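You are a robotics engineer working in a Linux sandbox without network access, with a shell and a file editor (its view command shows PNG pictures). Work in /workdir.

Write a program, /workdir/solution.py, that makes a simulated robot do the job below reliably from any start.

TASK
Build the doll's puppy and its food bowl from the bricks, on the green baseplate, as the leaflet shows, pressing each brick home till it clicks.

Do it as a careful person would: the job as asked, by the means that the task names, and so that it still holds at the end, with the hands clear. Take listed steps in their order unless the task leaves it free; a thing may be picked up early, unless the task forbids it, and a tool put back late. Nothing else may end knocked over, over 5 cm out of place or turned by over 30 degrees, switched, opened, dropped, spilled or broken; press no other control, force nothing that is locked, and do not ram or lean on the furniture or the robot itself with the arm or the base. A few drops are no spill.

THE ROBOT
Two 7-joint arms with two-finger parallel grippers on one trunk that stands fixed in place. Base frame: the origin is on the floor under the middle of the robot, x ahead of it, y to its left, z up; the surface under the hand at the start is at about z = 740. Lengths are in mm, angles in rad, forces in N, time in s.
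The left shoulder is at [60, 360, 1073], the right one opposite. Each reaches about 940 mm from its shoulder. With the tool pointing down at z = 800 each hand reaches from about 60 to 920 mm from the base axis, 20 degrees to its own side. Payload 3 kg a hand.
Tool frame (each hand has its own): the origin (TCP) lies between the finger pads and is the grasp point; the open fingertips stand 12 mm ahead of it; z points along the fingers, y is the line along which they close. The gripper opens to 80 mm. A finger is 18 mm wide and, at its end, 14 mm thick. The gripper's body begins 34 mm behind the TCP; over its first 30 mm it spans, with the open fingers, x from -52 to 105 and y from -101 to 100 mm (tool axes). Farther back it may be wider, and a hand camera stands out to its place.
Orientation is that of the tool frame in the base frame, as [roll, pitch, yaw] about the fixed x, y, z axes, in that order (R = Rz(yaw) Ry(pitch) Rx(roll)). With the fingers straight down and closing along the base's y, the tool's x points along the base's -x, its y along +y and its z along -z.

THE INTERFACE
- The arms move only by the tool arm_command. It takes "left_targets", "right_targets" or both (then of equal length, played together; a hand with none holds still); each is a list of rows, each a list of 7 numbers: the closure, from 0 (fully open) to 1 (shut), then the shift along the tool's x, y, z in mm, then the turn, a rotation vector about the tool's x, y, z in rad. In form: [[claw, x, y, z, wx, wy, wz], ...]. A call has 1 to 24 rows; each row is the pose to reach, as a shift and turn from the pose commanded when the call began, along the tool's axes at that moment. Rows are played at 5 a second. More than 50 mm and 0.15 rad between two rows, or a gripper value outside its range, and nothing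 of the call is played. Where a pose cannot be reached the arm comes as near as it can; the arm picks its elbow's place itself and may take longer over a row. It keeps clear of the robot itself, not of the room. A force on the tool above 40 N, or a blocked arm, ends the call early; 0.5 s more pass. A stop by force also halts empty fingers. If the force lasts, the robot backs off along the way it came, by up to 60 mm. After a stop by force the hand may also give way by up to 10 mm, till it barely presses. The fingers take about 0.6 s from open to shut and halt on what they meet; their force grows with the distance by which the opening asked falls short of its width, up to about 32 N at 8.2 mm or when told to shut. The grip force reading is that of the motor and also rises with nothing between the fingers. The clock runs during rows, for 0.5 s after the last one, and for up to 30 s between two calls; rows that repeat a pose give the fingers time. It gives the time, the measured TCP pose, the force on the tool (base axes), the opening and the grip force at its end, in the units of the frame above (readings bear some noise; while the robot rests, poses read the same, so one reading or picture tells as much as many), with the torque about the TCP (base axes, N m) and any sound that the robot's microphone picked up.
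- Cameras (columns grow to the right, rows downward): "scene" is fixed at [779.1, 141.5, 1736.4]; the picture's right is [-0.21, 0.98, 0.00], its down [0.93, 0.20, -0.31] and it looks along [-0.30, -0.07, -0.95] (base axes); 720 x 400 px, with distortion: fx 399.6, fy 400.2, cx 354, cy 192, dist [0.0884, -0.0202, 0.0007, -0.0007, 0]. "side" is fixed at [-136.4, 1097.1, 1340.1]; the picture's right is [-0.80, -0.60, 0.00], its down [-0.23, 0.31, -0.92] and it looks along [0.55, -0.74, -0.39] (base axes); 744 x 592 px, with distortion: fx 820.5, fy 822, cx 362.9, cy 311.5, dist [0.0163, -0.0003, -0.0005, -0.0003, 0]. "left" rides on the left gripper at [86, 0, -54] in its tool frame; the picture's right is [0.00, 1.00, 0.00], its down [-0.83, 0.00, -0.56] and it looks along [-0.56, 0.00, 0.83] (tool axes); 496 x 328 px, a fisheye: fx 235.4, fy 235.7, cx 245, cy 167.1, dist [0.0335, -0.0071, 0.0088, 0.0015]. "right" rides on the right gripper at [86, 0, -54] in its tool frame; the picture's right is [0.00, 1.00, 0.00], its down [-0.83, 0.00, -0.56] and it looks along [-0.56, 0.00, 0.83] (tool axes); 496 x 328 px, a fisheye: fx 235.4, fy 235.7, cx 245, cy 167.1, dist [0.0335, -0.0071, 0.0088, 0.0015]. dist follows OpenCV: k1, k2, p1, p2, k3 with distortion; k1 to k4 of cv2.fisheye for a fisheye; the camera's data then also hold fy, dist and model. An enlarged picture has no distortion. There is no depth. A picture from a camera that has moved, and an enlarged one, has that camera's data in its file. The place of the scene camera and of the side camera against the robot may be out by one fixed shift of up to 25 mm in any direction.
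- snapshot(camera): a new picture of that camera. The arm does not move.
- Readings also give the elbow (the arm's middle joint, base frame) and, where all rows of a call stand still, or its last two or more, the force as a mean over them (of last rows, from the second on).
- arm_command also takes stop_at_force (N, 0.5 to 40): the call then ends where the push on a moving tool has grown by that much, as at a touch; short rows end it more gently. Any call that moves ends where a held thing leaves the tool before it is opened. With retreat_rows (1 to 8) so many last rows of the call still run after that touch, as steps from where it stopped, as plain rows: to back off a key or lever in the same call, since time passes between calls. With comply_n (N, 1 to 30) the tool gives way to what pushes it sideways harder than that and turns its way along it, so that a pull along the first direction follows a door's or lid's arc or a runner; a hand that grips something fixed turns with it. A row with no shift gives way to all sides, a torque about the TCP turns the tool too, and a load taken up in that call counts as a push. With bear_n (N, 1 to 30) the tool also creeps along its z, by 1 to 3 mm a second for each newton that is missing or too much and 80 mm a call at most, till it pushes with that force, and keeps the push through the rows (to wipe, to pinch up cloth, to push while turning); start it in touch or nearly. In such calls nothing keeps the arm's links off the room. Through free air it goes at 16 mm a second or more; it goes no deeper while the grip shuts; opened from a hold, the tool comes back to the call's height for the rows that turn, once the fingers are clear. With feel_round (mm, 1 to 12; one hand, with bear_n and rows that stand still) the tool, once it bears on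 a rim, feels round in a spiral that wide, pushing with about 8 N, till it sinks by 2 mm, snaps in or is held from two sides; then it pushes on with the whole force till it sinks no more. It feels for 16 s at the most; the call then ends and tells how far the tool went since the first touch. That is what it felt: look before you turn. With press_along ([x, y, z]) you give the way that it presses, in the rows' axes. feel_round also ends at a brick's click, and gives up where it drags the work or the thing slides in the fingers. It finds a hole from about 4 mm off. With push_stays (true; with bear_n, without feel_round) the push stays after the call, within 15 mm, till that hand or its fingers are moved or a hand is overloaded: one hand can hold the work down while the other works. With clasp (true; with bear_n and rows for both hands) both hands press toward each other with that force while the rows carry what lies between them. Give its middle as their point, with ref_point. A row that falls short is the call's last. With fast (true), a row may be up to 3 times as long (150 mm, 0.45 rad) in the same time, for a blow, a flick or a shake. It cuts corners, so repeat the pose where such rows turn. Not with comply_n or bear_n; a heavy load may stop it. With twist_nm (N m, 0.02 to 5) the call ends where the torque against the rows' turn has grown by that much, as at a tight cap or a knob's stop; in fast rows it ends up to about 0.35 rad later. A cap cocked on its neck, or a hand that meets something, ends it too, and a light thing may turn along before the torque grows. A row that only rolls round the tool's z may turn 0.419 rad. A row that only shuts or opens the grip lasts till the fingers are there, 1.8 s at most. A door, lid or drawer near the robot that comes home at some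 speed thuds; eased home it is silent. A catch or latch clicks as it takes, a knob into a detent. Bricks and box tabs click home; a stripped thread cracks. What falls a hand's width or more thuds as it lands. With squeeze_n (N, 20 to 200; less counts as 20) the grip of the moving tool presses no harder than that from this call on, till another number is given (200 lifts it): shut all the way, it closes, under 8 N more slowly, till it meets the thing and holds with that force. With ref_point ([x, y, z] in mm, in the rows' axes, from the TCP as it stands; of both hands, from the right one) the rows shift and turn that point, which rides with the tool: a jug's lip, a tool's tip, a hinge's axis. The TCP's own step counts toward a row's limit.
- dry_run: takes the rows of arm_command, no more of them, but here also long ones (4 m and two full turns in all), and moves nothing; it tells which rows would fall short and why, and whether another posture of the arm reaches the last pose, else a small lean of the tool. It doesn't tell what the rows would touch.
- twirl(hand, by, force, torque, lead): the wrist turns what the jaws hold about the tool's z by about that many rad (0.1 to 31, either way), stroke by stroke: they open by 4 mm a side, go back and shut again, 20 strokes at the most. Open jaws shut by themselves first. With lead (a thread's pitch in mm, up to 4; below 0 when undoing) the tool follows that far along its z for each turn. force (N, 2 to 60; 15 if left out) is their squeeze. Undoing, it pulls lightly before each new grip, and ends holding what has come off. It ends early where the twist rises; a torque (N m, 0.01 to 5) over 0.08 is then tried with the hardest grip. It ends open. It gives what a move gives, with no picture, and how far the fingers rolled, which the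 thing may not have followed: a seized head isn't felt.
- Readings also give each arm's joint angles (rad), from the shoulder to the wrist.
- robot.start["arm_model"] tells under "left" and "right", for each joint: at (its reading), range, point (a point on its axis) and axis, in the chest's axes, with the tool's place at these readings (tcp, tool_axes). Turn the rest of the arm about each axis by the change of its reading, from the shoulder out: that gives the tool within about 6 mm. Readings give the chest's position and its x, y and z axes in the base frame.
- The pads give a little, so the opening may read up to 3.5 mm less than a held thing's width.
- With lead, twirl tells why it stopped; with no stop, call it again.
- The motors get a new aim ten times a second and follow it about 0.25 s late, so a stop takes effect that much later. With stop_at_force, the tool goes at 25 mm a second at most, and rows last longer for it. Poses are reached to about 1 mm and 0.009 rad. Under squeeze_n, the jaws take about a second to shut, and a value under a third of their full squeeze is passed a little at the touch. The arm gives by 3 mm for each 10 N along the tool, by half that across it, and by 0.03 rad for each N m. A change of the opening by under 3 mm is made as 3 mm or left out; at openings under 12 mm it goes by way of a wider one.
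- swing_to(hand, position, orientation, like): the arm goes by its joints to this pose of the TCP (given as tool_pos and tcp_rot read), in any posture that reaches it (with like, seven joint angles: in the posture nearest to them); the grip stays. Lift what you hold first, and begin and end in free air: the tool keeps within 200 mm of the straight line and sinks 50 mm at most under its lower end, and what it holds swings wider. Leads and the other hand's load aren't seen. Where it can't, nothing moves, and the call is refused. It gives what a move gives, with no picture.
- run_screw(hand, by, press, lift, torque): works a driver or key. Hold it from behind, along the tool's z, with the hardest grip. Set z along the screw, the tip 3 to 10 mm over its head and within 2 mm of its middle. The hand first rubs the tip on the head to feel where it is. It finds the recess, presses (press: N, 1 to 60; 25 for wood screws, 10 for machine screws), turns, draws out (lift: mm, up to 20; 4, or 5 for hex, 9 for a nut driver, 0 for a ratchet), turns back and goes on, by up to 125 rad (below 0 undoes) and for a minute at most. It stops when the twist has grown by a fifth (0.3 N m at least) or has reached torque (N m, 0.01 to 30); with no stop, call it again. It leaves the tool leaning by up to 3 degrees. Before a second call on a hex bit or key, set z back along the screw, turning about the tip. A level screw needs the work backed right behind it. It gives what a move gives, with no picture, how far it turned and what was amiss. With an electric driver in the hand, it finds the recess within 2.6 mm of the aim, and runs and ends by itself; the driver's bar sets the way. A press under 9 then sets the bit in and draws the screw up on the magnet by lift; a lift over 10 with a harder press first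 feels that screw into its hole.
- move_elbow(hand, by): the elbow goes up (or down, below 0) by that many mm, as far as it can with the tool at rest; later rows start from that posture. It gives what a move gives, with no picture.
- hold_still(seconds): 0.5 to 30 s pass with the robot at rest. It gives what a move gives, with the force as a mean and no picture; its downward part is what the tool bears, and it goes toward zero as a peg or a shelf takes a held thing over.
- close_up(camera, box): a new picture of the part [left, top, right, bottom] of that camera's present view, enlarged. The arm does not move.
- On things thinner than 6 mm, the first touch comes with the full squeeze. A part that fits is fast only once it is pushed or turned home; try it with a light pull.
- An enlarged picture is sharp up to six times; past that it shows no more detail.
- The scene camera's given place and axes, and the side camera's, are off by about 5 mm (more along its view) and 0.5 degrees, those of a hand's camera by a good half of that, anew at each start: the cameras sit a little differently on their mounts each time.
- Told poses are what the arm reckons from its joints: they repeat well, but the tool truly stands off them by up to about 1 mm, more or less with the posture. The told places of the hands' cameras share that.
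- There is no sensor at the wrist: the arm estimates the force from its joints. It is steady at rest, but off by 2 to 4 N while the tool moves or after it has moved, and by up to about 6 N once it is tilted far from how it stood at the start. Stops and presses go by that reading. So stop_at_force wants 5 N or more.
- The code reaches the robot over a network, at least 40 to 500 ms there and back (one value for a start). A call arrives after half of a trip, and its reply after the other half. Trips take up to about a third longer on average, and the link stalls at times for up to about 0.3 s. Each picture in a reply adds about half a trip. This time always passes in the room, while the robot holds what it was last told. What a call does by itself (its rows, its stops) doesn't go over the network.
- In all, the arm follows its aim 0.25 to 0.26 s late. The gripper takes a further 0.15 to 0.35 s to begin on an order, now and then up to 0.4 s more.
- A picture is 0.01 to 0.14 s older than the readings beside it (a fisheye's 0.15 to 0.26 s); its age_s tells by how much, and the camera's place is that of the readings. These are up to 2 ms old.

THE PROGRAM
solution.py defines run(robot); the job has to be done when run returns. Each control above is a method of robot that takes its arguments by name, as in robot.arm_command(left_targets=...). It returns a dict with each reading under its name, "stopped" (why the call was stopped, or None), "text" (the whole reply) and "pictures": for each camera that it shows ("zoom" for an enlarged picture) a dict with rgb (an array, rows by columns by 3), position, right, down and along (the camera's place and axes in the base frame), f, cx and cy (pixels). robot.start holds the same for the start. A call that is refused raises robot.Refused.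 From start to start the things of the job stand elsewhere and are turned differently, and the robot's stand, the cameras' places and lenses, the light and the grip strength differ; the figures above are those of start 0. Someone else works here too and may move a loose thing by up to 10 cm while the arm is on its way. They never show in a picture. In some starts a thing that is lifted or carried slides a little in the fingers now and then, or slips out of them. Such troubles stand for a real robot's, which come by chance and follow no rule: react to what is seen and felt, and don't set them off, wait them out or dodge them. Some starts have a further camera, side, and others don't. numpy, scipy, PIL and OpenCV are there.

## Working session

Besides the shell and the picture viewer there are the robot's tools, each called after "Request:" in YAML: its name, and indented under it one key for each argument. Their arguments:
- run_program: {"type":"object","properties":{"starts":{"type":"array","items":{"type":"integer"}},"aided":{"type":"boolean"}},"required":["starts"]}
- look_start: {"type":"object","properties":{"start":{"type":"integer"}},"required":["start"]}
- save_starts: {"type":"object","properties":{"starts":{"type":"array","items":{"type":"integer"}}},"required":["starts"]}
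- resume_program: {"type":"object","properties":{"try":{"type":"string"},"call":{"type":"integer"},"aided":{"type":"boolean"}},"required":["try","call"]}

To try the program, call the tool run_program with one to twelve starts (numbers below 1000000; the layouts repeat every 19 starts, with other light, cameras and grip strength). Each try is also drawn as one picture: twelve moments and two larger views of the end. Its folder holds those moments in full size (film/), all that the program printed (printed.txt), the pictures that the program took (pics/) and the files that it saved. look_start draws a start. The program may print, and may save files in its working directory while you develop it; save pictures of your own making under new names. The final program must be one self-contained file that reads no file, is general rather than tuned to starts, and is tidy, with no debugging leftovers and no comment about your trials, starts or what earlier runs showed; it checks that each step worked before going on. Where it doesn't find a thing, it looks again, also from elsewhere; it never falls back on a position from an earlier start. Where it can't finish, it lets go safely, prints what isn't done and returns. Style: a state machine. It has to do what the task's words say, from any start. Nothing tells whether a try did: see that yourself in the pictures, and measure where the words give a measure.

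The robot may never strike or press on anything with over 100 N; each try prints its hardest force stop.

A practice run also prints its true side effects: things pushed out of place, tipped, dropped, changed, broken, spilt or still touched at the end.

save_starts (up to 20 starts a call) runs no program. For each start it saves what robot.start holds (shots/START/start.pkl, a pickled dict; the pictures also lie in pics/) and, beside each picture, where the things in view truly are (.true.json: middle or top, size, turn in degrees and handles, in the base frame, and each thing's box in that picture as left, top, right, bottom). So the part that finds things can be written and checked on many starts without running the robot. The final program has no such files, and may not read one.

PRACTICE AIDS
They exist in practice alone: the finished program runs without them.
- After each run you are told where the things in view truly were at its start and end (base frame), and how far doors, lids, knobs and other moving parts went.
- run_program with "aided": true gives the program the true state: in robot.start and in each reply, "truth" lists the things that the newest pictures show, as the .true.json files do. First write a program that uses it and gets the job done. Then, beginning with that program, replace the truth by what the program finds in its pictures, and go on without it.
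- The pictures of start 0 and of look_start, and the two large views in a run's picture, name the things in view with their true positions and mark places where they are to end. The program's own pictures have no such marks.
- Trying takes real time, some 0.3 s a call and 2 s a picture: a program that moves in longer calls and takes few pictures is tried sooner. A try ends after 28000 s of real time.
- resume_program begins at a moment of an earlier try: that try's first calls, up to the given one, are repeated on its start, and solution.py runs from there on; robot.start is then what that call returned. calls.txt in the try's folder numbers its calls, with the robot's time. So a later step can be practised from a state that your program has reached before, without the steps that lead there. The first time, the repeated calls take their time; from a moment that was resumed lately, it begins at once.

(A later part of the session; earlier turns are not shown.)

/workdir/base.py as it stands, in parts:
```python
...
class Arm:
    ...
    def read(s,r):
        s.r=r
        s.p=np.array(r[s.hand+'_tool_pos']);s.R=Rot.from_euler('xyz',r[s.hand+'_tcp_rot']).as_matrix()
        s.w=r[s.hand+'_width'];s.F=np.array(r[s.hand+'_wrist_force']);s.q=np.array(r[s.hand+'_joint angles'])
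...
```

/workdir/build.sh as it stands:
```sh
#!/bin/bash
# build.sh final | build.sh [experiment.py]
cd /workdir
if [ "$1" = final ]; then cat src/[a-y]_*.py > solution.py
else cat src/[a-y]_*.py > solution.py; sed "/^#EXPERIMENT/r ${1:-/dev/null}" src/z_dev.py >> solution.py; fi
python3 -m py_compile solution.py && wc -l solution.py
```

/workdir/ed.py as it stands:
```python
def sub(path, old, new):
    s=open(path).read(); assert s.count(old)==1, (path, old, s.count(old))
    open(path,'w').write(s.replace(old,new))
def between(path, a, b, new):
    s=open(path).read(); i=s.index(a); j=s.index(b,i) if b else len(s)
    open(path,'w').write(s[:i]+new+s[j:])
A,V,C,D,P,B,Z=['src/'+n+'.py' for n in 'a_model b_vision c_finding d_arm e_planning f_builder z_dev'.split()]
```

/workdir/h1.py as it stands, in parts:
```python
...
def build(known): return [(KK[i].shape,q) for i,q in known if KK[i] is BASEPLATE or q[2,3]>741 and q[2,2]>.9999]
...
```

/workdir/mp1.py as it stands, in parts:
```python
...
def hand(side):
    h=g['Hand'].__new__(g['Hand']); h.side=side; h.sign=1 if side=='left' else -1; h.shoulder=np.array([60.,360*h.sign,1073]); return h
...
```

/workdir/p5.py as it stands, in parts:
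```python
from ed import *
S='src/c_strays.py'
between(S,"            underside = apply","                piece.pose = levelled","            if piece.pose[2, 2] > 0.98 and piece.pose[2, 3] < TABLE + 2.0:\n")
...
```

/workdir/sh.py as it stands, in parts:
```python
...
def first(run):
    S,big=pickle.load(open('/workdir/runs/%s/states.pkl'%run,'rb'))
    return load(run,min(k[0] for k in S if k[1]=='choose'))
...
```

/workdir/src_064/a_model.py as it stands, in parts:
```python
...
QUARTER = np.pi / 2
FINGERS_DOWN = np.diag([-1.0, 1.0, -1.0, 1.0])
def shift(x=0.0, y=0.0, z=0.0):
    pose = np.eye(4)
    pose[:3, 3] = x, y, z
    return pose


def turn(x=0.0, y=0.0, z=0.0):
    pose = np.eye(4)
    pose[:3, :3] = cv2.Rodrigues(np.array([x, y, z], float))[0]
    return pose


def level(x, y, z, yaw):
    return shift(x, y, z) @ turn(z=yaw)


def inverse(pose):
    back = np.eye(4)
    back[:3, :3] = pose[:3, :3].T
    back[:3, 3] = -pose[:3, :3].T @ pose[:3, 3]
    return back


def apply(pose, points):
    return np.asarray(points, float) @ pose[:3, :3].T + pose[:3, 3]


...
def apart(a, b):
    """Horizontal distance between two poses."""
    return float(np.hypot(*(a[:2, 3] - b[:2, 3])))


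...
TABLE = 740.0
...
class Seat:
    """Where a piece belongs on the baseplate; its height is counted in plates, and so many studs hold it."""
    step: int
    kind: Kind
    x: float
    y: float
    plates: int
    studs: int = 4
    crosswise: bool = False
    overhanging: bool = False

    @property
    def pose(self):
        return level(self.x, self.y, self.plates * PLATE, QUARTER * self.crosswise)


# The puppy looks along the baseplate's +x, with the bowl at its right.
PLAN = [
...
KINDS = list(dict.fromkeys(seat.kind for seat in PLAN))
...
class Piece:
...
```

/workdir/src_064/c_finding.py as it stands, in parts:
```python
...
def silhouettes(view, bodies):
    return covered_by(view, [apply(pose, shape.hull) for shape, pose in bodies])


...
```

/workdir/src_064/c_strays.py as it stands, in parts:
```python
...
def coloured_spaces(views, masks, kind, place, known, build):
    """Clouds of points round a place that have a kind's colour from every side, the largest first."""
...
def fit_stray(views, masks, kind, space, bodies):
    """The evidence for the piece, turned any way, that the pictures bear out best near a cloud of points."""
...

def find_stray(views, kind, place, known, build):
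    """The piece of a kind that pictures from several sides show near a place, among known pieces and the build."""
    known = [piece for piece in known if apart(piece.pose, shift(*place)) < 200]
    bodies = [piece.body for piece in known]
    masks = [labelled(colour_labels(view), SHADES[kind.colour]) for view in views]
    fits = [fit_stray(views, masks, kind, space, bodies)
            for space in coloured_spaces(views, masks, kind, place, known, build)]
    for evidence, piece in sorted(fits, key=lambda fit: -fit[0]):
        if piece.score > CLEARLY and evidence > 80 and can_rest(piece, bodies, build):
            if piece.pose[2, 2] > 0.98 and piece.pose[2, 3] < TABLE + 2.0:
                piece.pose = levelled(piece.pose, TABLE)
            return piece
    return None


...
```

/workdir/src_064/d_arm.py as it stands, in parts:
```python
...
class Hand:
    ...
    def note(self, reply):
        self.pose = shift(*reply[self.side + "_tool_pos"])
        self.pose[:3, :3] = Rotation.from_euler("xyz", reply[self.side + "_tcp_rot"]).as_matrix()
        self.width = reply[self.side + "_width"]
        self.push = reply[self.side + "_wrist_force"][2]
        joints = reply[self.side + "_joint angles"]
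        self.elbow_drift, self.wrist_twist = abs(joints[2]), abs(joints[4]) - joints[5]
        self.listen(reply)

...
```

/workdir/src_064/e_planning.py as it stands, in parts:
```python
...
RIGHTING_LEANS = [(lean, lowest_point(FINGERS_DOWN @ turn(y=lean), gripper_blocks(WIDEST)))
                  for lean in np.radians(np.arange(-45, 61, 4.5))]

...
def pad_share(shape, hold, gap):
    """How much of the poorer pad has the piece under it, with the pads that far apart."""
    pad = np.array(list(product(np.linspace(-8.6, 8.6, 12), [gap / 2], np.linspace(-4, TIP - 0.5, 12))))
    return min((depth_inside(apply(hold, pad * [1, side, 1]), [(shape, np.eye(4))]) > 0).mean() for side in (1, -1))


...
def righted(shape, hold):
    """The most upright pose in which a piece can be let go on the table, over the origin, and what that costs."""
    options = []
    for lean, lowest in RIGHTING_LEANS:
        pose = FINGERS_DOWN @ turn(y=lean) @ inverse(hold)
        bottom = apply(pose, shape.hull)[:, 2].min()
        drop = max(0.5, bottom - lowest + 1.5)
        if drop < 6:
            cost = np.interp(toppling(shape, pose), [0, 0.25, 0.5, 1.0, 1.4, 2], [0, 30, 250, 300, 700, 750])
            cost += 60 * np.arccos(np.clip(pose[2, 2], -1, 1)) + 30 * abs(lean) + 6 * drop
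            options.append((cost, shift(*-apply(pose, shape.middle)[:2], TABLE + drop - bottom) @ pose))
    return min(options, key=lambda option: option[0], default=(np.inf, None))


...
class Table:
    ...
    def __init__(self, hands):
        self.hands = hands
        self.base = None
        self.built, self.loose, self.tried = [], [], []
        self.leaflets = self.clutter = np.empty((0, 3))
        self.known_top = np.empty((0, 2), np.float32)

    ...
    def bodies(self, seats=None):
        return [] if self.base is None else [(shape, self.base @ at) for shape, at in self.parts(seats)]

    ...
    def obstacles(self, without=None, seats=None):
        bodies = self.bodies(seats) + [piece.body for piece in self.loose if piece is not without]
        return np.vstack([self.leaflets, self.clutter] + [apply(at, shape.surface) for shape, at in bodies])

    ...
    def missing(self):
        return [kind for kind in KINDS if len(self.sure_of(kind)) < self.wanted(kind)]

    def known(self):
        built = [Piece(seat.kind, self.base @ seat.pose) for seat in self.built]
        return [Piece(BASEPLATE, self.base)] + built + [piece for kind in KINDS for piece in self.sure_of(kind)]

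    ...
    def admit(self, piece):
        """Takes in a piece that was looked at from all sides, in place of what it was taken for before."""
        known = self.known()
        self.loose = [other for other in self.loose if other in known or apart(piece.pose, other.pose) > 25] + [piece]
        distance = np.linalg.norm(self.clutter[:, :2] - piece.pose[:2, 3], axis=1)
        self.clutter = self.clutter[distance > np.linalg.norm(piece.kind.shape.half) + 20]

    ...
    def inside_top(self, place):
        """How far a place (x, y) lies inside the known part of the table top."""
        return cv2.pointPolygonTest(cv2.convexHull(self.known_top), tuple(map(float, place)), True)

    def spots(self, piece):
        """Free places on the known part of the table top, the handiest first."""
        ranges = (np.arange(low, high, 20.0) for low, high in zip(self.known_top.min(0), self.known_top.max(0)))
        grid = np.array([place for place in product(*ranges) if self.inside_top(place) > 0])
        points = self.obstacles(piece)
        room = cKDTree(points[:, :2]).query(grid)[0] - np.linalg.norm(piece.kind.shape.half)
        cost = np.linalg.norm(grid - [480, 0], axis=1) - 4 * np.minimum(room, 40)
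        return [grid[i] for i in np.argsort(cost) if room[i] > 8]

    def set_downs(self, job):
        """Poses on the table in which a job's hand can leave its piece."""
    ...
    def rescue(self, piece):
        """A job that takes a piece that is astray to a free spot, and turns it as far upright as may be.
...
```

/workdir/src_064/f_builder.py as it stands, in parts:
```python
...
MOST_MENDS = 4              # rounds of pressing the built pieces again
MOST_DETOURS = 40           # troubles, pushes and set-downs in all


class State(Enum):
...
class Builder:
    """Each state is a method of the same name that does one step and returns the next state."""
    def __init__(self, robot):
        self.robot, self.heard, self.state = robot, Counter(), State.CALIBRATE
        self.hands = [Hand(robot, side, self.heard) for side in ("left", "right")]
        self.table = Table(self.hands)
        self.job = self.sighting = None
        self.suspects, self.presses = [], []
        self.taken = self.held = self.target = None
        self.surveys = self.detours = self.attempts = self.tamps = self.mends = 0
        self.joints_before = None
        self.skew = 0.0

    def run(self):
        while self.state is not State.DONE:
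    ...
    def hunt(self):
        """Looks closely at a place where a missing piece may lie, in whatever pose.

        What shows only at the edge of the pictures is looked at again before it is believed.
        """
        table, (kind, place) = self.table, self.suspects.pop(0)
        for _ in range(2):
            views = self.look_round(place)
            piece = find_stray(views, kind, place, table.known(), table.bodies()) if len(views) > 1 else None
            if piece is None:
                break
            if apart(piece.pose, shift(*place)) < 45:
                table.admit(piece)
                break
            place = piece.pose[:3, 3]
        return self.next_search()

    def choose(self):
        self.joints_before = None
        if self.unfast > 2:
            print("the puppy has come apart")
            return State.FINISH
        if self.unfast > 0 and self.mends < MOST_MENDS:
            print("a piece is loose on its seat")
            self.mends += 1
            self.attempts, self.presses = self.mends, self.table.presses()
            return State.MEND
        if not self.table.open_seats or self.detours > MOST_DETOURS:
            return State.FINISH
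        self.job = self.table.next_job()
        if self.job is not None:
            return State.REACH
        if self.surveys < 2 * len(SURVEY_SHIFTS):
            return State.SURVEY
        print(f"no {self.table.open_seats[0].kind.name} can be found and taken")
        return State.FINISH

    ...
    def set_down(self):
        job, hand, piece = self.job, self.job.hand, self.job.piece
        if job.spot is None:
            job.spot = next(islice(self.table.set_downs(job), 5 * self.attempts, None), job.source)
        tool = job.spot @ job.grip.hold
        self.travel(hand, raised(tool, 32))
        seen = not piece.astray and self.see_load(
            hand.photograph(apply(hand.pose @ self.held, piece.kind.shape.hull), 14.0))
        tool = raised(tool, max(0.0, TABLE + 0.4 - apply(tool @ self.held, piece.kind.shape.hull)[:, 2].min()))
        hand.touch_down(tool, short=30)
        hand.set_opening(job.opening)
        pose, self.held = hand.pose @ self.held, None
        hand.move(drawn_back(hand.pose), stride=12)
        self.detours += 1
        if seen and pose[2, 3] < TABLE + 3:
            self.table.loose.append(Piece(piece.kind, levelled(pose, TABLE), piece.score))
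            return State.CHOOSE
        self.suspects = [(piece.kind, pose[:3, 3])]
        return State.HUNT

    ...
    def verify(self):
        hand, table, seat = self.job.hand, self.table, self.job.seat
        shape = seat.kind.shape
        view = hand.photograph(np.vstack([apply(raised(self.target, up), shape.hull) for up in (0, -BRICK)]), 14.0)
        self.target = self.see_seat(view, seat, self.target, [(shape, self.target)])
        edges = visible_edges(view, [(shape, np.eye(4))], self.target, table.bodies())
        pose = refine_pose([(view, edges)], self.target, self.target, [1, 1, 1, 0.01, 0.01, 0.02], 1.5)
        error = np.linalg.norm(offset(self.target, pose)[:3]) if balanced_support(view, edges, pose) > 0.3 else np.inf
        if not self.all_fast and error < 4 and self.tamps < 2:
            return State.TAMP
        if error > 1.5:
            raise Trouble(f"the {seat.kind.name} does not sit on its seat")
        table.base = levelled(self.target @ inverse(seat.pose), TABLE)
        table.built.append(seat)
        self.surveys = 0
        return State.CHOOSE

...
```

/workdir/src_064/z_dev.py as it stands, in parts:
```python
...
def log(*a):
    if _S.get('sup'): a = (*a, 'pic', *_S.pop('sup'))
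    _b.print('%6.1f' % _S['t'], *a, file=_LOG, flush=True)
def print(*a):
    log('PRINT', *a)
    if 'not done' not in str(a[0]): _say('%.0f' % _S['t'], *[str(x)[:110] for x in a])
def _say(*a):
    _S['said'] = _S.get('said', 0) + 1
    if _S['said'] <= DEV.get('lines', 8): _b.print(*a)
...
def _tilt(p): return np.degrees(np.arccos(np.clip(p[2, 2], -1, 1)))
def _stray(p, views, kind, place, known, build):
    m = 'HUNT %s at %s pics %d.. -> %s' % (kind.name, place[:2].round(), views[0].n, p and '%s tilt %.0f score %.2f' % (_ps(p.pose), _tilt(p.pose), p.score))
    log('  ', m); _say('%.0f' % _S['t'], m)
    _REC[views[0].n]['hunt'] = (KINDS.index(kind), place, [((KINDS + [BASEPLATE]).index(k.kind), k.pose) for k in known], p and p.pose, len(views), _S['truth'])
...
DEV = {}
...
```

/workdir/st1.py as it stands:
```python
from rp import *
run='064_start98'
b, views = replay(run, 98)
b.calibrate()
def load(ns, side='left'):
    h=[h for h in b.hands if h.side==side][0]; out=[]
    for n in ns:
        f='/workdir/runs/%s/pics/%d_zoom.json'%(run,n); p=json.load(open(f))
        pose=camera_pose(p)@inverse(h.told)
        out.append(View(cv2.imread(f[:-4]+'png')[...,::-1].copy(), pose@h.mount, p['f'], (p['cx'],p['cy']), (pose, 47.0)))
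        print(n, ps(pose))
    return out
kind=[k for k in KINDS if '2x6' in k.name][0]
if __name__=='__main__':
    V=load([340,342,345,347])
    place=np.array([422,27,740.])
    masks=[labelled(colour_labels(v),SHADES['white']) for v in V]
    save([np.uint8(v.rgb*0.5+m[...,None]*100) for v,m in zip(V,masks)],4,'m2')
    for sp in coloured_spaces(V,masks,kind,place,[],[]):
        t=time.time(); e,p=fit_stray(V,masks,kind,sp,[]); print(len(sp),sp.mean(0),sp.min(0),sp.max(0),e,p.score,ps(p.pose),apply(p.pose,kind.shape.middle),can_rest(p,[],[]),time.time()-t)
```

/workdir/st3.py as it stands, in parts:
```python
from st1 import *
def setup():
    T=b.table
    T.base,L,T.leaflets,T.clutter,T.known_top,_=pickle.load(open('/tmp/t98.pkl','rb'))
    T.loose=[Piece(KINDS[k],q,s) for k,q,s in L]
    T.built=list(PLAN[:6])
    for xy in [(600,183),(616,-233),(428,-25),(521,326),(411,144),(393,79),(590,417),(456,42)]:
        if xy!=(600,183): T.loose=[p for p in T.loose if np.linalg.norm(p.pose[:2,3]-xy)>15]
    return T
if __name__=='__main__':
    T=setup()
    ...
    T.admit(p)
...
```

```bash
cd /workdir && cat > e98.py <<'EOF'
from ed import *
S='src/c_strays.py'
sub(S,'''def find_stray(views, kind, place, known, build):
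    """The piece of a kind that pictures from several sides show near a place, among known pieces and the build."""
''','''def find_stray(views, kind, place, known, build, let_go):
    """The piece of a kind that pictures from several sides show near a place, among known pieces and the build.

    Shade can hide its colour, so the space in which such a piece was let go is searched whatever its colour.
    """
''')
sub(S,'''            for space in coloured_spaces(views, masks, kind, place, known, build)]
''','''            for space in coloured_spaces(views, masks, kind, place, known, build)]
    for piece in let_go:
        if piece.kind is kind and apart(piece.pose, shift(*place)) < 45:
            widened = [mask | silhouettes(view, [piece.body]) for view, mask in zip(views, masks)]
            fits.append(fit_stray(views, widened, kind, apply(piece.pose, kind.shape.surface), bodies))
''')
sub(P,'''        self.built, self.loose, self.tried = [], [], []
''','''        self.built, self.loose, self.tried = [], [], []
        self.let_go = []   # pieces as they left the fingers, until they have been looked for
''')
sub(P,'''[piece.body for piece in self.loose if piece is not without]''','''[piece.body for piece in self.loose + self.let_go if piece is not without]''')
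sub(P,'''        cost = np.linalg.norm(grid - [480, 0], axis=1) - 4 * np.minimum(room, 40)
''','''        cost = np.linalg.norm(grid - [480, 0], axis=1) - 4 * np.minimum(room, 40)
        if piece.astray:
            cost -= 4 * np.minimum([self.inside_top(place) for place in grid], piece.kind.shape.half.max())
''')
sub(P,'''        """Free places on the known part of the table top, the handiest first."""''','''        """Free places on the known part of the table top, the handiest first; a piece may topple, but not off it."""''')
sub(B,'''            piece = find_stray(views, kind, place, table.known(), table.bodies()) if len(views) > 1 else None
            if piece is None:
                break
''','''            piece = len(views) > 1 and find_stray(views, kind, place, table.known(), table.bodies(), table.let_go)
            if not piece:
                break
''')
sub(B,'''        self.joints_before = None
        if self.unfast > 2:''','''        self.joints_before, self.table.let_go = None, []
        if self.unfast > 2:''')
sub(B,'''        self.suspects = [(piece.kind, pose[:3, 3])]
''','''        self.suspects, self.table.let_go = [(piece.kind, pose[:3, 3])], [Piece(piece.kind, pose)]
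''')
sub(Z,'def _stray(p, views, kind, place, known, build):','def _stray(p, views, kind, place, known, build, let_go):')
EOF
python e98.py && cat > st7.py <<'EOF'
from st3 import *
T=setup()
V=load([340,342,345,347]); true=pickle.load(open('/tmp/p98.pkl','rb'))
for a in eval(sys.argv[1]):
    g=shift(2,-2,2)@true@shift(48,0,0)@turn(y=np.radians(a))@shift(-48,0,0)
    t=time.time(); p=find_stray(V,kind,g[:3,3],T.known(),T.bodies(),[Piece(kind,g)]); print(a,ps(g),p and (ps(p.pose),p.score),time.time()-t,flush=True)
if sys.argv[2:]:
    T.admit(Piece(kind,true,0.5)); print([s.round() for s in T.spots(Piece(kind,true))[:8]])
EOF
export OMP_NUM_THREADS=1 OPENBLAS_NUM_THREADS=1; (python st7.py "[0,12]" > /tmp/o4.txt 2>&1 &) ; python st7.py "[-5,-12]" 1; sleep 3; cat /tmp/o4.txt
```

```text
340 [447 10 851 | 152 tilt 180]
342 [441 41 850 | -128 tilt 180]
345 [408 41 850 | -47 tilt 180]
347 [404 9 850 | 32 tilt 180]
-5 [430 17 790 | 132 tilt 85] ('[426 22 788 | -48 tilt 90]', np.float64(0.49328525086107117)) 71.60190153121948
-12 [434 12 789 | 132 tilt 78] ('[426 22 788 | -48 tilt 90]', np.float64(0.4932802628598634)) 74.73963570594788
[array([463., -75.]), array([ 563., -115.]), array([543., -95.]), array([523., -95.]), array([563., -95.]), array([503., -95.]), array([443., -55.]), array([ 563., -135.])]
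340 [447 10 851 | 152 tilt 180]
342 [441 41 850 | -128 tilt 180]
345 [408 41 850 | -47 tilt 180]
347 [404 9 850 | 32 tilt 180]
0 [428 20 790 | 132 tilt 90] ('[426 22 788 | -48 tilt 90]', np.float64(0.4929852559708411)) 109.8214008808136
```

```bash
cd /workdir && cat > x9.py <<'EOF'
DEV.update(troubles=16,lines=14)
_top=toppling
def toppling(shape,pose):
    t=_top(shape,pose); return 2-t if _S.get('flip') else t
_righted=righted
def righted(shape,hold):
    if not _S.get('flip'): return _righted(shape,hold)
    options=[]
    for lean,lowest in RIGHTING_LEANS:
        pose=FINGERS_DOWN@turn(y=lean)@inverse(hold); bottom=apply(pose,shape.hull)[:,2].min(); drop=max(0.5,bottom-lowest+1.5)
        if drop<6:
            cost=np.interp(toppling(shape,pose),[0,0.25,0.5,1.0,1.4,2],[0,30,250,300,700,750])+60*np.arccos(np.clip(-pose[2,2],-1,1))+30*abs(lean)+6*drop
            options.append((cost,shift(*-apply(pose,shape.middle)[:2],TABLE+drop-bottom)@pose))
    return min(options,key=lambda o:o[0],default=(np.inf,None))
_ch=Builder.choose
def _c(b):
    T=b.table
    if abs(b.robot.start['left_tool_pos'][0]-X98)<0.01:
        return State.FINISH if len(T.built)>=7 else _ch(b)
    if 'todo' not in _S:
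        other=['white 2x3 brick','orange 2x4 plate'][int(abs(b.robot.start['left_tool_pos'][0])*10)%2]
        _S['todo']=['white 2x6 plate',other]
    strays=[p for p in T.loose if p.astray]
    if _S.get('flip'):
        _S['steps']+=1
        if strays and _tilt(strays[0].pose)<150 and _S['steps']<3: return _ch(b)
        _S['flip']=None; _say('%.0f'%_S['t'],'FLIPPED',[round(_tilt(p.pose)) for p in strays])
    if strays or T.missing(): return _ch(b)
    if not _S['todo']: _say('ALL RIGHTED'); return State.FINISH
    name=_S['todo'].pop(0); _S['flip'],_S['steps']=name,0; T.let_go=[]
    p=max((p for p in T.loose if p.kind.name==name),key=lambda p:p.score)
    b.job=T.rescue(p); b.joints_before=None
    if b.job is None: _say('no flip',name); _S['flip']=None; return State.CHOOSE
    log('FLIP',name,'to tilt %.0f'%_tilt(b.job.spot)); return State.REACH
Builder.choose=_c
EOF
python - <<'EOF' >> x9.py
import pickle
print('X98=%r' % float(pickle.load(open('/workdir/shots/98/start.pkl','rb'))['left_tool_pos'][0]))
EOF
tail -1 x9.py; ./build.sh x9.py
```

```text
X98=504.9
2411 solution.py
```

Request:
run_program:
  starts: [98,1,7,11]
  aided: true

```text
start 98: the program ran to its end; ended at 321 s after 230 calls; force stops 0; side effects: none; picture: runs/066_start98/film.png
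truly, at the start (base frame, mm): green base plate middle [561.0, 52.0, 745.0], turned -89.0 degrees; white two-by-two brick middle [616.0, -233.0, 752.0], turned 124.0 degrees; white two-by-two brick middle [600.0, 183.0, 752.0], turned 162.0 degrees; orange two-by-two brick middle [521.0, 326.0, 752.0], turned -83.0 degrees; orange two-by-two brick middle [467.0, -295.0, 752.0], turned 120.0 degrees; blue two-by-two brick middle [411.0, 144.0, 752.0], turned 130.0 degrees; yellow two-by-two building tile middle [393.0, 79.0, 743.0], turned 33.0 degrees; white two-by-six building plate middle [590.0, 417.0, 745.0], turned 50.0 degrees; orange two-by-four brick middle [466.0, -165.0, 752.0], turned 170.0 degrees; white two-by-two brick middle [428.0, -25.0, 752.0], turned 88.0 degrees; brown two-by-two building tile middle [537.0, 210.0, 743.0], turned -69.0 degrees; orange two-by-two sloped brick middle [402.0, 260.0, 752.0], turned 163.0 degrees; red two-by-two building plate middle [457.0, -239.0, 745.0], turned -92.0 degrees; white two-by-three brick middle [364.0, 404.0, 752.0], turned -78.0 degrees; orange two-by-four building plate middle [654.0, -116.0, 745.0], turned -95.0 degrees; black one-by-two building tile middle [474.0, 254.0, 743.0], turned -171.0 degrees
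truly, at the end (base frame, mm): green base plate middle [560.0, 54.0, 745.0], turned -88.0 degrees; white two-by-two brick middle [559.0, 70.0, 758.0], turned -178.0 degrees; white two-by-two brick middle [600.0, 183.0, 752.0], turned 162.0 degrees; orange two-by-two brick middle [559.0, 70.0, 777.0], turned 2.0 degrees; orange two-by-two brick middle [467.0, -295.0, 752.0], turned 120.0 degrees; blue two-by-two brick middle [590.0, 119.0, 758.0], turned -178.0 degrees; yellow two-by-two building tile middle [590.0, 119.0, 769.0], turned 92.0 degrees; white two-by-six building plate middle [561.0, 38.0, 790.0], turned -88.0 degrees; orange two-by-four brick middle [466.0, -165.0, 752.0], turned 170.0 degrees; white two-by-two brick middle [562.0, 6.0, 758.0], turned -178.0 degrees; brown two-by-two building tile middle [537.0, 210.0, 743.0], turned -69.0 degrees; orange two-by-two sloped brick middle [402.0, 260.0, 752.0], turned 163.0 degrees; red two-by-two building plate middle [457.0, -239.0, 745.0], turned -92.0 degrees; white two-by-three brick middle [364.0, 404.0, 752.0], turned -78.0 degrees; orange two-by-four building plate middle [654.0, -116.0, 745.0], turned -95.0 degrees; black one-by-two building tile middle [474.0, 254.0, 743.0], turned -171.0 degrees
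built 7 troubles 0 real 496

start 1: the program ran to its end; ended at 1026 s after 273 calls; force stops 0; side effects: none; picture: runs/066_start1/film.png
truly, at the start (base frame, mm): green base plate middle [701.0, -99.0, 745.0], turned -91.0 degrees; white two-by-two brick middle [799.0, -195.0, 752.0], turned 95.0 degrees; white two-by-two brick middle [713.0, 384.0, 752.0], turned -94.0 degrees; orange two-by-two brick middle [590.0, 120.0, 752.0], turned -29.0 degrees; orange two-by-two brick middle [578.0, -89.0, 752.0], turned -51.0 degrees; blue two-by-two brick middle [615.0, 186.0, 752.0], turned 84.0 degrees; yellow two-by-two building tile middle [669.0, -218.0, 743.0], turned 57.0 degrees; white two-by-six building plate middle [789.0, 23.0, 745.0], turned 87.0 degrees; orange two-by-four brick middle [555.0, -387.0, 752.0], turned -165.0 degrees; white two-by-two brick middle [586.0, -229.0, 752.0], turned 7.0 degrees; brown two-by-two building tile middle [781.0, 309.0, 743.0], turned -21.0 degrees; orange two-by-two sloped brick middle [724.0, 151.0, 752.0], turned 95.0 degrees; red two-by-two building plate middle [503.0, 144.0, 745.0], turned 179.0 degrees; white two-by-three brick middle [712.0, 57.0, 752.0], turned -175.0 degrees; orange two-by-four building plate middle [505.0, -201.0, 745.0], turned 173.0 degrees; black one-by-two building tile middle [640.0, 53.0, 743.0], turned 41.0 degrees
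truly, at the end (base frame, mm): green base plate middle [701.0, -99.0, 745.0], turned -91.0 degrees; white two-by-two brick middle [799.0, -195.0, 752.0], turned 95.0 degrees; white two-by-two brick middle [713.0, 384.0, 752.0], turned -94.0 degrees; orange two-by-two brick middle [590.0, 120.0, 752.0], turned -29.0 degrees; orange two-by-two brick middle [578.0, -89.0, 752.0], turned -51.0 degrees; blue two-by-two brick middle [615.0, 186.0, 752.0], turned 84.0 degrees; yellow two-by-two building tile middle [669.0, -218.0, 743.0], turned 57.0 degrees; white two-by-six building plate middle [523.0, 33.0, 745.0], turned -119.0 degrees; orange two-by-four brick middle [555.0, -387.0, 752.0], turned -165.0 degrees; white two-by-two brick middle [586.0, -229.0, 752.0], turned 7.0 degrees; brown two-by-two building tile middle [781.0, 309.0, 743.0], turned -21.0 degrees; orange two-by-two sloped brick middle [724.0, 151.0, 752.0], turned 95.0 degrees; red two-by-two building plate middle [503.0, 144.0, 745.0], turned 179.0 degrees; white two-by-three brick middle [580.0, 273.0, 752.0], turned 13.0 degrees; orange two-by-four building plate middle [505.0, -201.0, 745.0], turned 173.0 degrees; black one-by-two building tile middle [640.0, 53.0, 743.0], turned 41.0 degrees
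136 HUNT white 2x6 plate at [501.  13.] pics 31.. -> [548.8 40.6 751.0 | -150.0] tilt 179 score 0.76
189 HUNT white 2x6 plate at [549.  41.] pics 35.. -> [548.6 40.6 750.6 | -150.0] tilt 180 score 0.75
189 FLIPPED [180]
263 HUNT white 2x6 plate at [527.  32.] pics 39.. -> [477.6 61.3 750.8 | 149.5] tilt 180 score 0.77
314 HUNT white 2x6 plate at [478.  61.] pics 43.. -> [477.5 61.5 750.8 | 149.6] tilt 180 score 0.76
389 HUNT white 2x6 plate at [526.  32.] pics 47.. -> [477.9 59.9 750.7 | 149.6] tilt 179 score 0.75
440 HUNT white 2x6 plate at [478.  60.] pics 51.. -> [478.0 59.7 750.9 | 149.7] tilt 179 score 0.76
515 HUNT white 2x6 plate at [525.  30.] pics 55.. -> [524.9 29.9 788.3 | -29.4] tilt 90 score 0.55
618 HUNT white 2x6 plate at [523.  33.] pics 59.. -> [522.4 33.1 740.0 | 60.6] tilt 0 score 0.76
710 HUNT white 2x3 brick at [591.  14.] pics 66.. -> [593.2 13.9 764.3 | 0.4] tilt 90 score 0.57
805 HUNT white 2x3 brick at [ 585. -167.] pics 70.. -> [587.5 -168.1 763.7 | 164.3] tilt 180 score 0.80
805 FLIPPED [180]
902 HUNT white 2x3 brick at [573.  13.] pics 74.. -> [574.3 13.6 764.4 | 0.5] tilt 90 score 0.65
989 HUNT white 2x3 brick at [585. 274.] pics 78.. -> [579.3 273.2 740.0 | 13.4] tilt 0 score 0.75
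built 0 troubles 9 real 2166

start 7: the program ran to its end; ended at 1468 s after 422 calls; force stops 0; side effects: none; picture: runs/066_start7/film.png
truly, at the start (base frame, mm): green base plate middle [667.0, 80.0, 745.0], turned 91.0 degrees; white two-by-two brick middle [423.0, 1.0, 752.0], turned 27.0 degrees; white two-by-two brick middle [581.0, 165.0, 752.0], turned 90.0 degrees; orange two-by-two brick middle [712.0, 253.0, 752.0], turned 151.0 degrees; orange two-by-two brick middle [580.0, -103.0, 752.0], turned -102.0 degrees; blue two-by-two brick middle [548.0, 97.0, 752.0], turned 118.0 degrees; yellow two-by-two building tile middle [450.0, -224.0, 743.0], turned 179.0 degrees; white two-by-six building plate middle [450.0, 272.0, 745.0], turned -56.0 degrees; orange two-by-four brick middle [597.0, -218.0, 752.0], turned -97.0 degrees; white two-by-two brick middle [566.0, -45.0, 752.0], turned 93.0 degrees; brown two-by-two building tile middle [563.0, 253.0, 743.0], turned 15.0 degrees; orange two-by-two sloped brick middle [842.0, 315.0, 752.0], turned 121.0 degrees; red two-by-two building plate middle [657.0, -72.0, 745.0], turned 139.0 degrees; white two-by-three brick middle [611.0, 415.0, 752.0], turned -47.0 degrees; orange two-by-four building plate middle [472.0, -148.0, 745.0], turned 74.0 degrees; black one-by-two building tile middle [643.0, 252.0, 743.0], turned 138.0 degrees
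truly, at the end (base frame, mm): green base plate middle [667.0, 80.0, 745.0], turned 91.0 degrees; white two-by-two brick middle [423.0, 1.0, 752.0], turned 27.0 degrees; white two-by-two brick middle [581.0, 165.0, 752.0], turned 90.0 degrees; orange two-by-two brick middle [712.0, 253.0, 752.0], turned 151.0 degrees; orange two-by-two brick middle [580.0, -103.0, 752.0], turned -102.0 degrees; blue two-by-two brick middle [548.0, 97.0, 752.0], turned 118.0 degrees; yellow two-by-two building tile middle [450.0, -224.0, 743.0], turned 179.0 degrees; white two-by-six building plate middle [460.0, 76.0, 745.0], turned -165.0 degrees; orange two-by-four brick middle [597.0, -218.0, 752.0], turned -97.0 degrees; white two-by-two brick middle [566.0, -45.0, 752.0], turned 93.0 degrees; brown two-by-two building tile middle [563.0, 253.0, 743.0], turned 15.0 degrees; orange two-by-two sloped brick middle [842.0, 315.0, 752.0], turned 121.0 degrees; red two-by-two building plate middle [657.0, -72.0, 745.0], turned 139.0 degrees; white two-by-three brick middle [611.0, 415.0, 752.0], turned -47.0 degrees; orange two-by-four building plate middle [472.0, -148.0, 745.0], turned 74.0 degrees; black one-by-two building tile middle [643.0, 252.0, 743.0], turned 138.0 degrees
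101 HUNT white 2x6 plate at [460. 296.] pics 31.. -> [458.6 296.1 788.3 | 179.7] tilt 90 score 0.63
197 HUNT white 2x6 plate at [463.  75.] pics 35.. -> [460.9 74.9 750.5 | 0.2] tilt 180 score 0.80
197 FLIPPED [180]
298 HUNT white 2x6 plate at [465.  77.] pics 39.. -> [406.0 45.2 756.1 | -158.7] tilt 166 score 0.47
348 HUNT white 2x6 plate at [406.  45.] pics 43.. -> [406.4 44.1 757.3 | 19.9] tilt 171 score 0.48
447 HUNT white 2x6 plate at [480. 254.] pics 47.. -> [498.2 274.1 750.1 | -141.5] tilt 180 score 0.79
520 HUNT white 2x6 plate at [485. 255.] pics 51.. -> [485.5 255.1 788.2 | 164.9] tilt 90 score 0.62
619 HUNT white 2x6 plate at [460.  76.] pics 55.. -> [460.6 75.7 740.0 | 15.4] tilt 0 score 0.73
693 HUNT orange 2x4 plate at [519. 336.] pics 62.. -> [520.9 335.3 755.9 | -93.3] tilt 89 score 0.76
767 HUNT orange 2x4 plate at [482. 256.] pics 66.. -> [483.5 255.5 750.5 | -134.8] tilt 180 score 0.79
767 FLIPPED [180]
841 HUNT orange 2x4 plate at [486. 255.] pics 70.. -> [448.1 263.4 750.5 | 167.8] tilt 180 score 0.77
912 HUNT orange 2x4 plate at [486. 255.] pics 74.. -> [448.6 265.6 750.4 | 163.8] tilt 180 score 0.80
963 set_down: the left hand was stopped in row 13 (left hand): the held thing left the tool; the commanded pose is
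built 0 troubles 17 real 2732

start 11: the program ran to its end; ended at 709 s after 206 calls; force stops 0; side effects: none; picture: runs/066_start11/film.png
truly, at the start (base frame, mm): green base plate middle [558.0, -118.0, 745.0], turned -90.0 degrees; white two-by-two brick middle [577.0, -383.0, 752.0], turned 1.0 degrees; white two-by-two brick middle [584.0, 133.0, 752.0], turned -47.0 degrees; orange two-by-two brick middle [521.0, 70.0, 752.0], turned -11.0 degrees; orange two-by-two brick middle [504.0, -333.0, 752.0], turned -69.0 degrees; blue two-by-two brick middle [681.0, 199.0, 752.0], turned 165.0 degrees; yellow two-by-two building tile middle [626.0, -446.0, 743.0], turned -104.0 degrees; white two-by-six building plate middle [432.0, 0.0, 745.0], turned -155.0 degrees; orange two-by-four brick middle [423.0, -232.0, 752.0], turned 75.0 degrees; white two-by-two brick middle [674.0, -171.0, 752.0], turned 134.0 degrees; brown two-by-two building tile middle [618.0, 34.0, 743.0], turned 69.0 degrees; orange two-by-two sloped brick middle [464.0, 224.0, 752.0], turned -13.0 degrees; red two-by-two building plate middle [425.0, -148.0, 745.0], turned -99.0 degrees; white two-by-three brick middle [661.0, -86.0, 752.0], turned -73.0 degrees; orange two-by-four building plate middle [538.0, -472.0, 745.0], turned 173.0 degrees; black one-by-two building tile middle [472.0, 77.0, 743.0], turned -69.0 degrees
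truly, at the end (base frame, mm): green base plate middle [558.0, -118.0, 745.0], turned -90.0 degrees; white two-by-two brick middle [577.0, -383.0, 752.0], turned 1.0 degrees; white two-by-two brick middle [584.0, 133.0, 752.0], turned -47.0 degrees; orange two-by-two brick middle [521.0, 70.0, 752.0], turned -11.0 degrees; orange two-by-two brick middle [504.0, -333.0, 752.0], turned -69.0 degrees; blue two-by-two brick middle [681.0, 199.0, 752.0], turned 165.0 degrees; yellow two-by-two building tile middle [626.0, -446.0, 743.0], turned -104.0 degrees; white two-by-six building plate middle [500.0, 149.0, 745.0], turned -166.0 degrees; orange two-by-four brick middle [423.0, -232.0, 752.0], turned 75.0 degrees; white two-by-two brick middle [674.0, -171.0, 752.0], turned 134.0 degrees; brown two-by-two building tile middle [618.0, 34.0, 743.0], turned 69.0 degrees; orange two-by-two sloped brick middle [464.0, 224.0, 752.0], turned -13.0 degrees; red two-by-two building plate middle [425.0, -148.0, 745.0], turned -99.0 degrees; white two-by-three brick middle [495.0, 287.0, 752.0], turned -165.0 degrees; orange two-by-four building plate middle [538.0, -472.0, 745.0], turned 173.0 degrees; black one-by-two building tile middle [472.0, 77.0, 743.0], turned -69.0 degrees
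116 HUNT white 2x6 plate at [496. 149.] pics 31.. -> [542.7 113.0 752.8 | -34.9] tilt 180 score 0.77
167 HUNT white 2x6 plate at [543. 113.] pics 35.. -> [542.7 112.6 752.3 | -35.0] tilt 179 score 0.78
167 FLIPPED [179]
264 HUNT white 2x6 plate at [441.   9.] pics 39.. -> [439.3 7.4 789.1 | 14.5] tilt 90 score 0.58
350 HUNT white 2x6 plate at [499. 148.] pics 43.. -> [499.5 148.3 740.0 | -165.6] tilt 0 score 0.71
449 HUNT white 2x3 brick at [471.   2.] pics 50.. -> [470.6 0.7 765.0 | 30.4] tilt 90 score 0.58
523 HUNT white 2x3 brick at [478. 288.] pics 54.. -> [476.6 288.0 764.9 | 14.8] tilt 180 score 0.76
523 FLIPPED [180]
600 HUNT white 2x3 brick at [547.   4.] pics 58.. -> [545.5 4.2 765.2 | 150.0] tilt 90 score 0.56
674 HUNT white 2x3 brick at [501. 288.] pics 62.. -> [495.1 286.8 740.0 | 15.2] tilt 0 score 0.76
ALL RIGHTED
built 0 troubles 7 real 1454
```

```bash
cd /workdir && cp -r src src_066 && cat > st8.py <<'EOF'
from st3 import *
T=setup()
tl=lambda p: round(float(np.degrees(np.arccos(np.clip(p[2,2],-1,1)))))
for name in sys.argv[1:]:
    k=[k for k in KINDS if k.name==name][0]
    for face in ([turn(x=np.pi)]+[turn(x=QUARTER)]*('2x4 plate' in name)):
        pose=level(560,-110,0,0.7)@face; pose[2,3]=TABLE-apply(pose,k.shape.hull)[:,2].min()
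        p=Piece(k,pose,0.7); T.loose.append(p); t=time.time(); j=T.rescue(p); T.loose.remove(p)
        print(name,tl(pose),'->',j and (j.hand.side,tl(j.spot),'w',round(j.grip.width),'lean',180-tl(j.tool),180-tl(j.spot@j.grip.hold),'drop %.1f'%(apply(j.spot,k.shape.hull)[:,2].min()-TABLE),'share %.2f'%pad_share(k.shape,j.grip.hold,0),j.spot[:2,3].round()),'%.0fs'%(time.time()-t),flush=True)
EOF
cat > e99.py <<'EOF'
from ed import *
sub(P,'np.radians(np.arange(-45, 61, 4.5))]','np.radians([*np.arange(-45, 60, 4.5), 60.5])]')
sub(P,'''    """The most upright pose in which a piece can be let go on the table, over the origin, and what that costs."""
''','''    """The most upright pose in which a piece can be let go on the table, over the origin, and what that costs.

    A piece that has to be left on a side stands the steadier the lower it is.
    """
''')
sub(P,'''            cost = np.interp(toppling(shape, pose), [0, 0.25, 0.5, 1.0, 1.4, 2], [0, 30, 250, 300, 700, 750])
''','''            landing, middle = toppling(shape, pose), apply(pose, shape.middle)
            cost = np.interp(landing, [0, 0.25, 0.5, 1.0, 1.4, 2], [0, 30, 250, 300, 700, 750])
            cost += 30 * (middle[2] - bottom) / shape.height * (landing > 0.5)
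''')
sub(P,'shift(*-apply(pose, shape.middle)[:2], TABLE + drop - bottom) @ pose))','shift(*-middle[:2], TABLE + drop - bottom) @ pose))')
sub(D,'''        self.width = reply[self.side + "_width"]
''','''        self.width, self.clock = reply[self.side + "_width"], reply["t"]
''')
sub(B,'''MOST_DETOURS = 40           # troubles, pushes and set-downs in all
''','''MOST_DETOURS = 40           # troubles, pushes and set-downs in all
PATIENCE = 1200.0           # s that may go into one piece
''')
sub(B,'''        self.skew = 0.0

''','''        self.skew, self.last_seated = 0.0, self.clock

''')
sub(B,'''    @property
    def joints(self):''','''    @property
    def clock(self):
        return max(hand.clock for hand in self.hands)

    @property
    def joints(self):''')
sub(B,'''        if not self.table.open_seats or self.detours > MOST_DETOURS:
            return State.FINISH
''','''        if not self.table.open_seats or self.detours > MOST_DETOURS or self.clock > self.last_seated + PATIENCE:
            return State.FINISH
''')
sub(B,'''        self.surveys = 0
        return State.CHOOSE''','''        self.surveys, self.last_seated = 0, self.clock
        return State.CHOOSE''')
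EOF
python e99.py; export OMP_NUM_THREADS=1 OPENBLAS_NUM_THREADS=1; (timeout 100 python st8.py "white 2x6 plate" "red 2x2 plate" "white 2x3 brick" > /tmp/o4.txt 2>&1 &) ; timeout 100 python st8.py "orange 2x4 plate" "white 2x2 brick"; sleep 2; cat /tmp/o4.txt
```

```text
orange 2x4 plate 180 -> ('right', 90, 'w', 63, 'lean', 30, 60, 'drop 2.2', 'share 0.19', array([ 566., -215.])) 4s
orange 2x4 plate 90 -> ('right', 29, 'w', 63, 'lean', 20, 40, 'drop 0.5', 'share 0.36', array([464., -74.])) 3s
white 2x2 brick 180 -> ('left', 90, 'w', 31, 'lean', 30, 60, 'drop 2.2', 'share 0.49', array([427., -43.])) 5s
white 2x6 plate 180 -> ('right', 90, 'w', 31, 'lean', 30, 60, 'drop 0.5', 'share 0.28', array([ 566., -195.])) 4s
red 2x2 plate 180 -> ('right', 90, 'w', 31, 'lean', 30, 60, 'drop 2.2', 'share 0.19', array([ 566., -195.])) 4s
white 2x3 brick 180 -> ('left', 90, 'w', 47, 'lean', 30, 60, 'drop 2.2', 'share 0.49', array([427., -43.])) 5s
```

```bash
cd /workdir && cp -r src src_067 && python - <<'EOF'
from ed import *
sub(P,'np.radians([*np.arange(-45, 60, 4.5), 60.5])]','np.radians([*np.arange(-45, 60, 4.5), 60.5, 69.5])]')
s=open('x9.py').read()
s=s.replace("_S['todo']=['white 2x6 plate',other]","_S['todo']=['orange 2x4 plate' if T.base[0,3]>690 or T.base[1,3]>50 else 'white 2x6 plate']*2")
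s=s.replace("    T=b.table\n","    T=b.table\n    if _t.time()-_S['T0']>560: return State.FINISH\n",1)
open('x10.py','w').write(s)
EOF
timeout 60 python st8.py "white 2x6 plate" "orange 2x4 plate" "orange 2x4 brick"; ./build.sh x10.py
```

```text
white 2x6 plate 180 -> ('right', 81, 'w', 31, 'lean', 30, 70, 'drop 0.5', 'share 0.23', array([ 546., -235.])) 3s
orange 2x4 plate 180 -> ('right', 90, 'w', 63, 'lean', 30, 60, 'drop 2.2', 'share 0.19', array([ 566., -215.])) 4s
orange 2x4 plate 90 -> ('right', 29, 'w', 63, 'lean', 20, 40, 'drop 0.5', 'share 0.36', array([464., -74.])) 3s
orange 2x4 brick 180 -> ('left', 90, 'w', 63, 'lean', 30, 60, 'drop 2.2', 'share 0.49', array([427., -43.])) 5s
2422 solution.py
```

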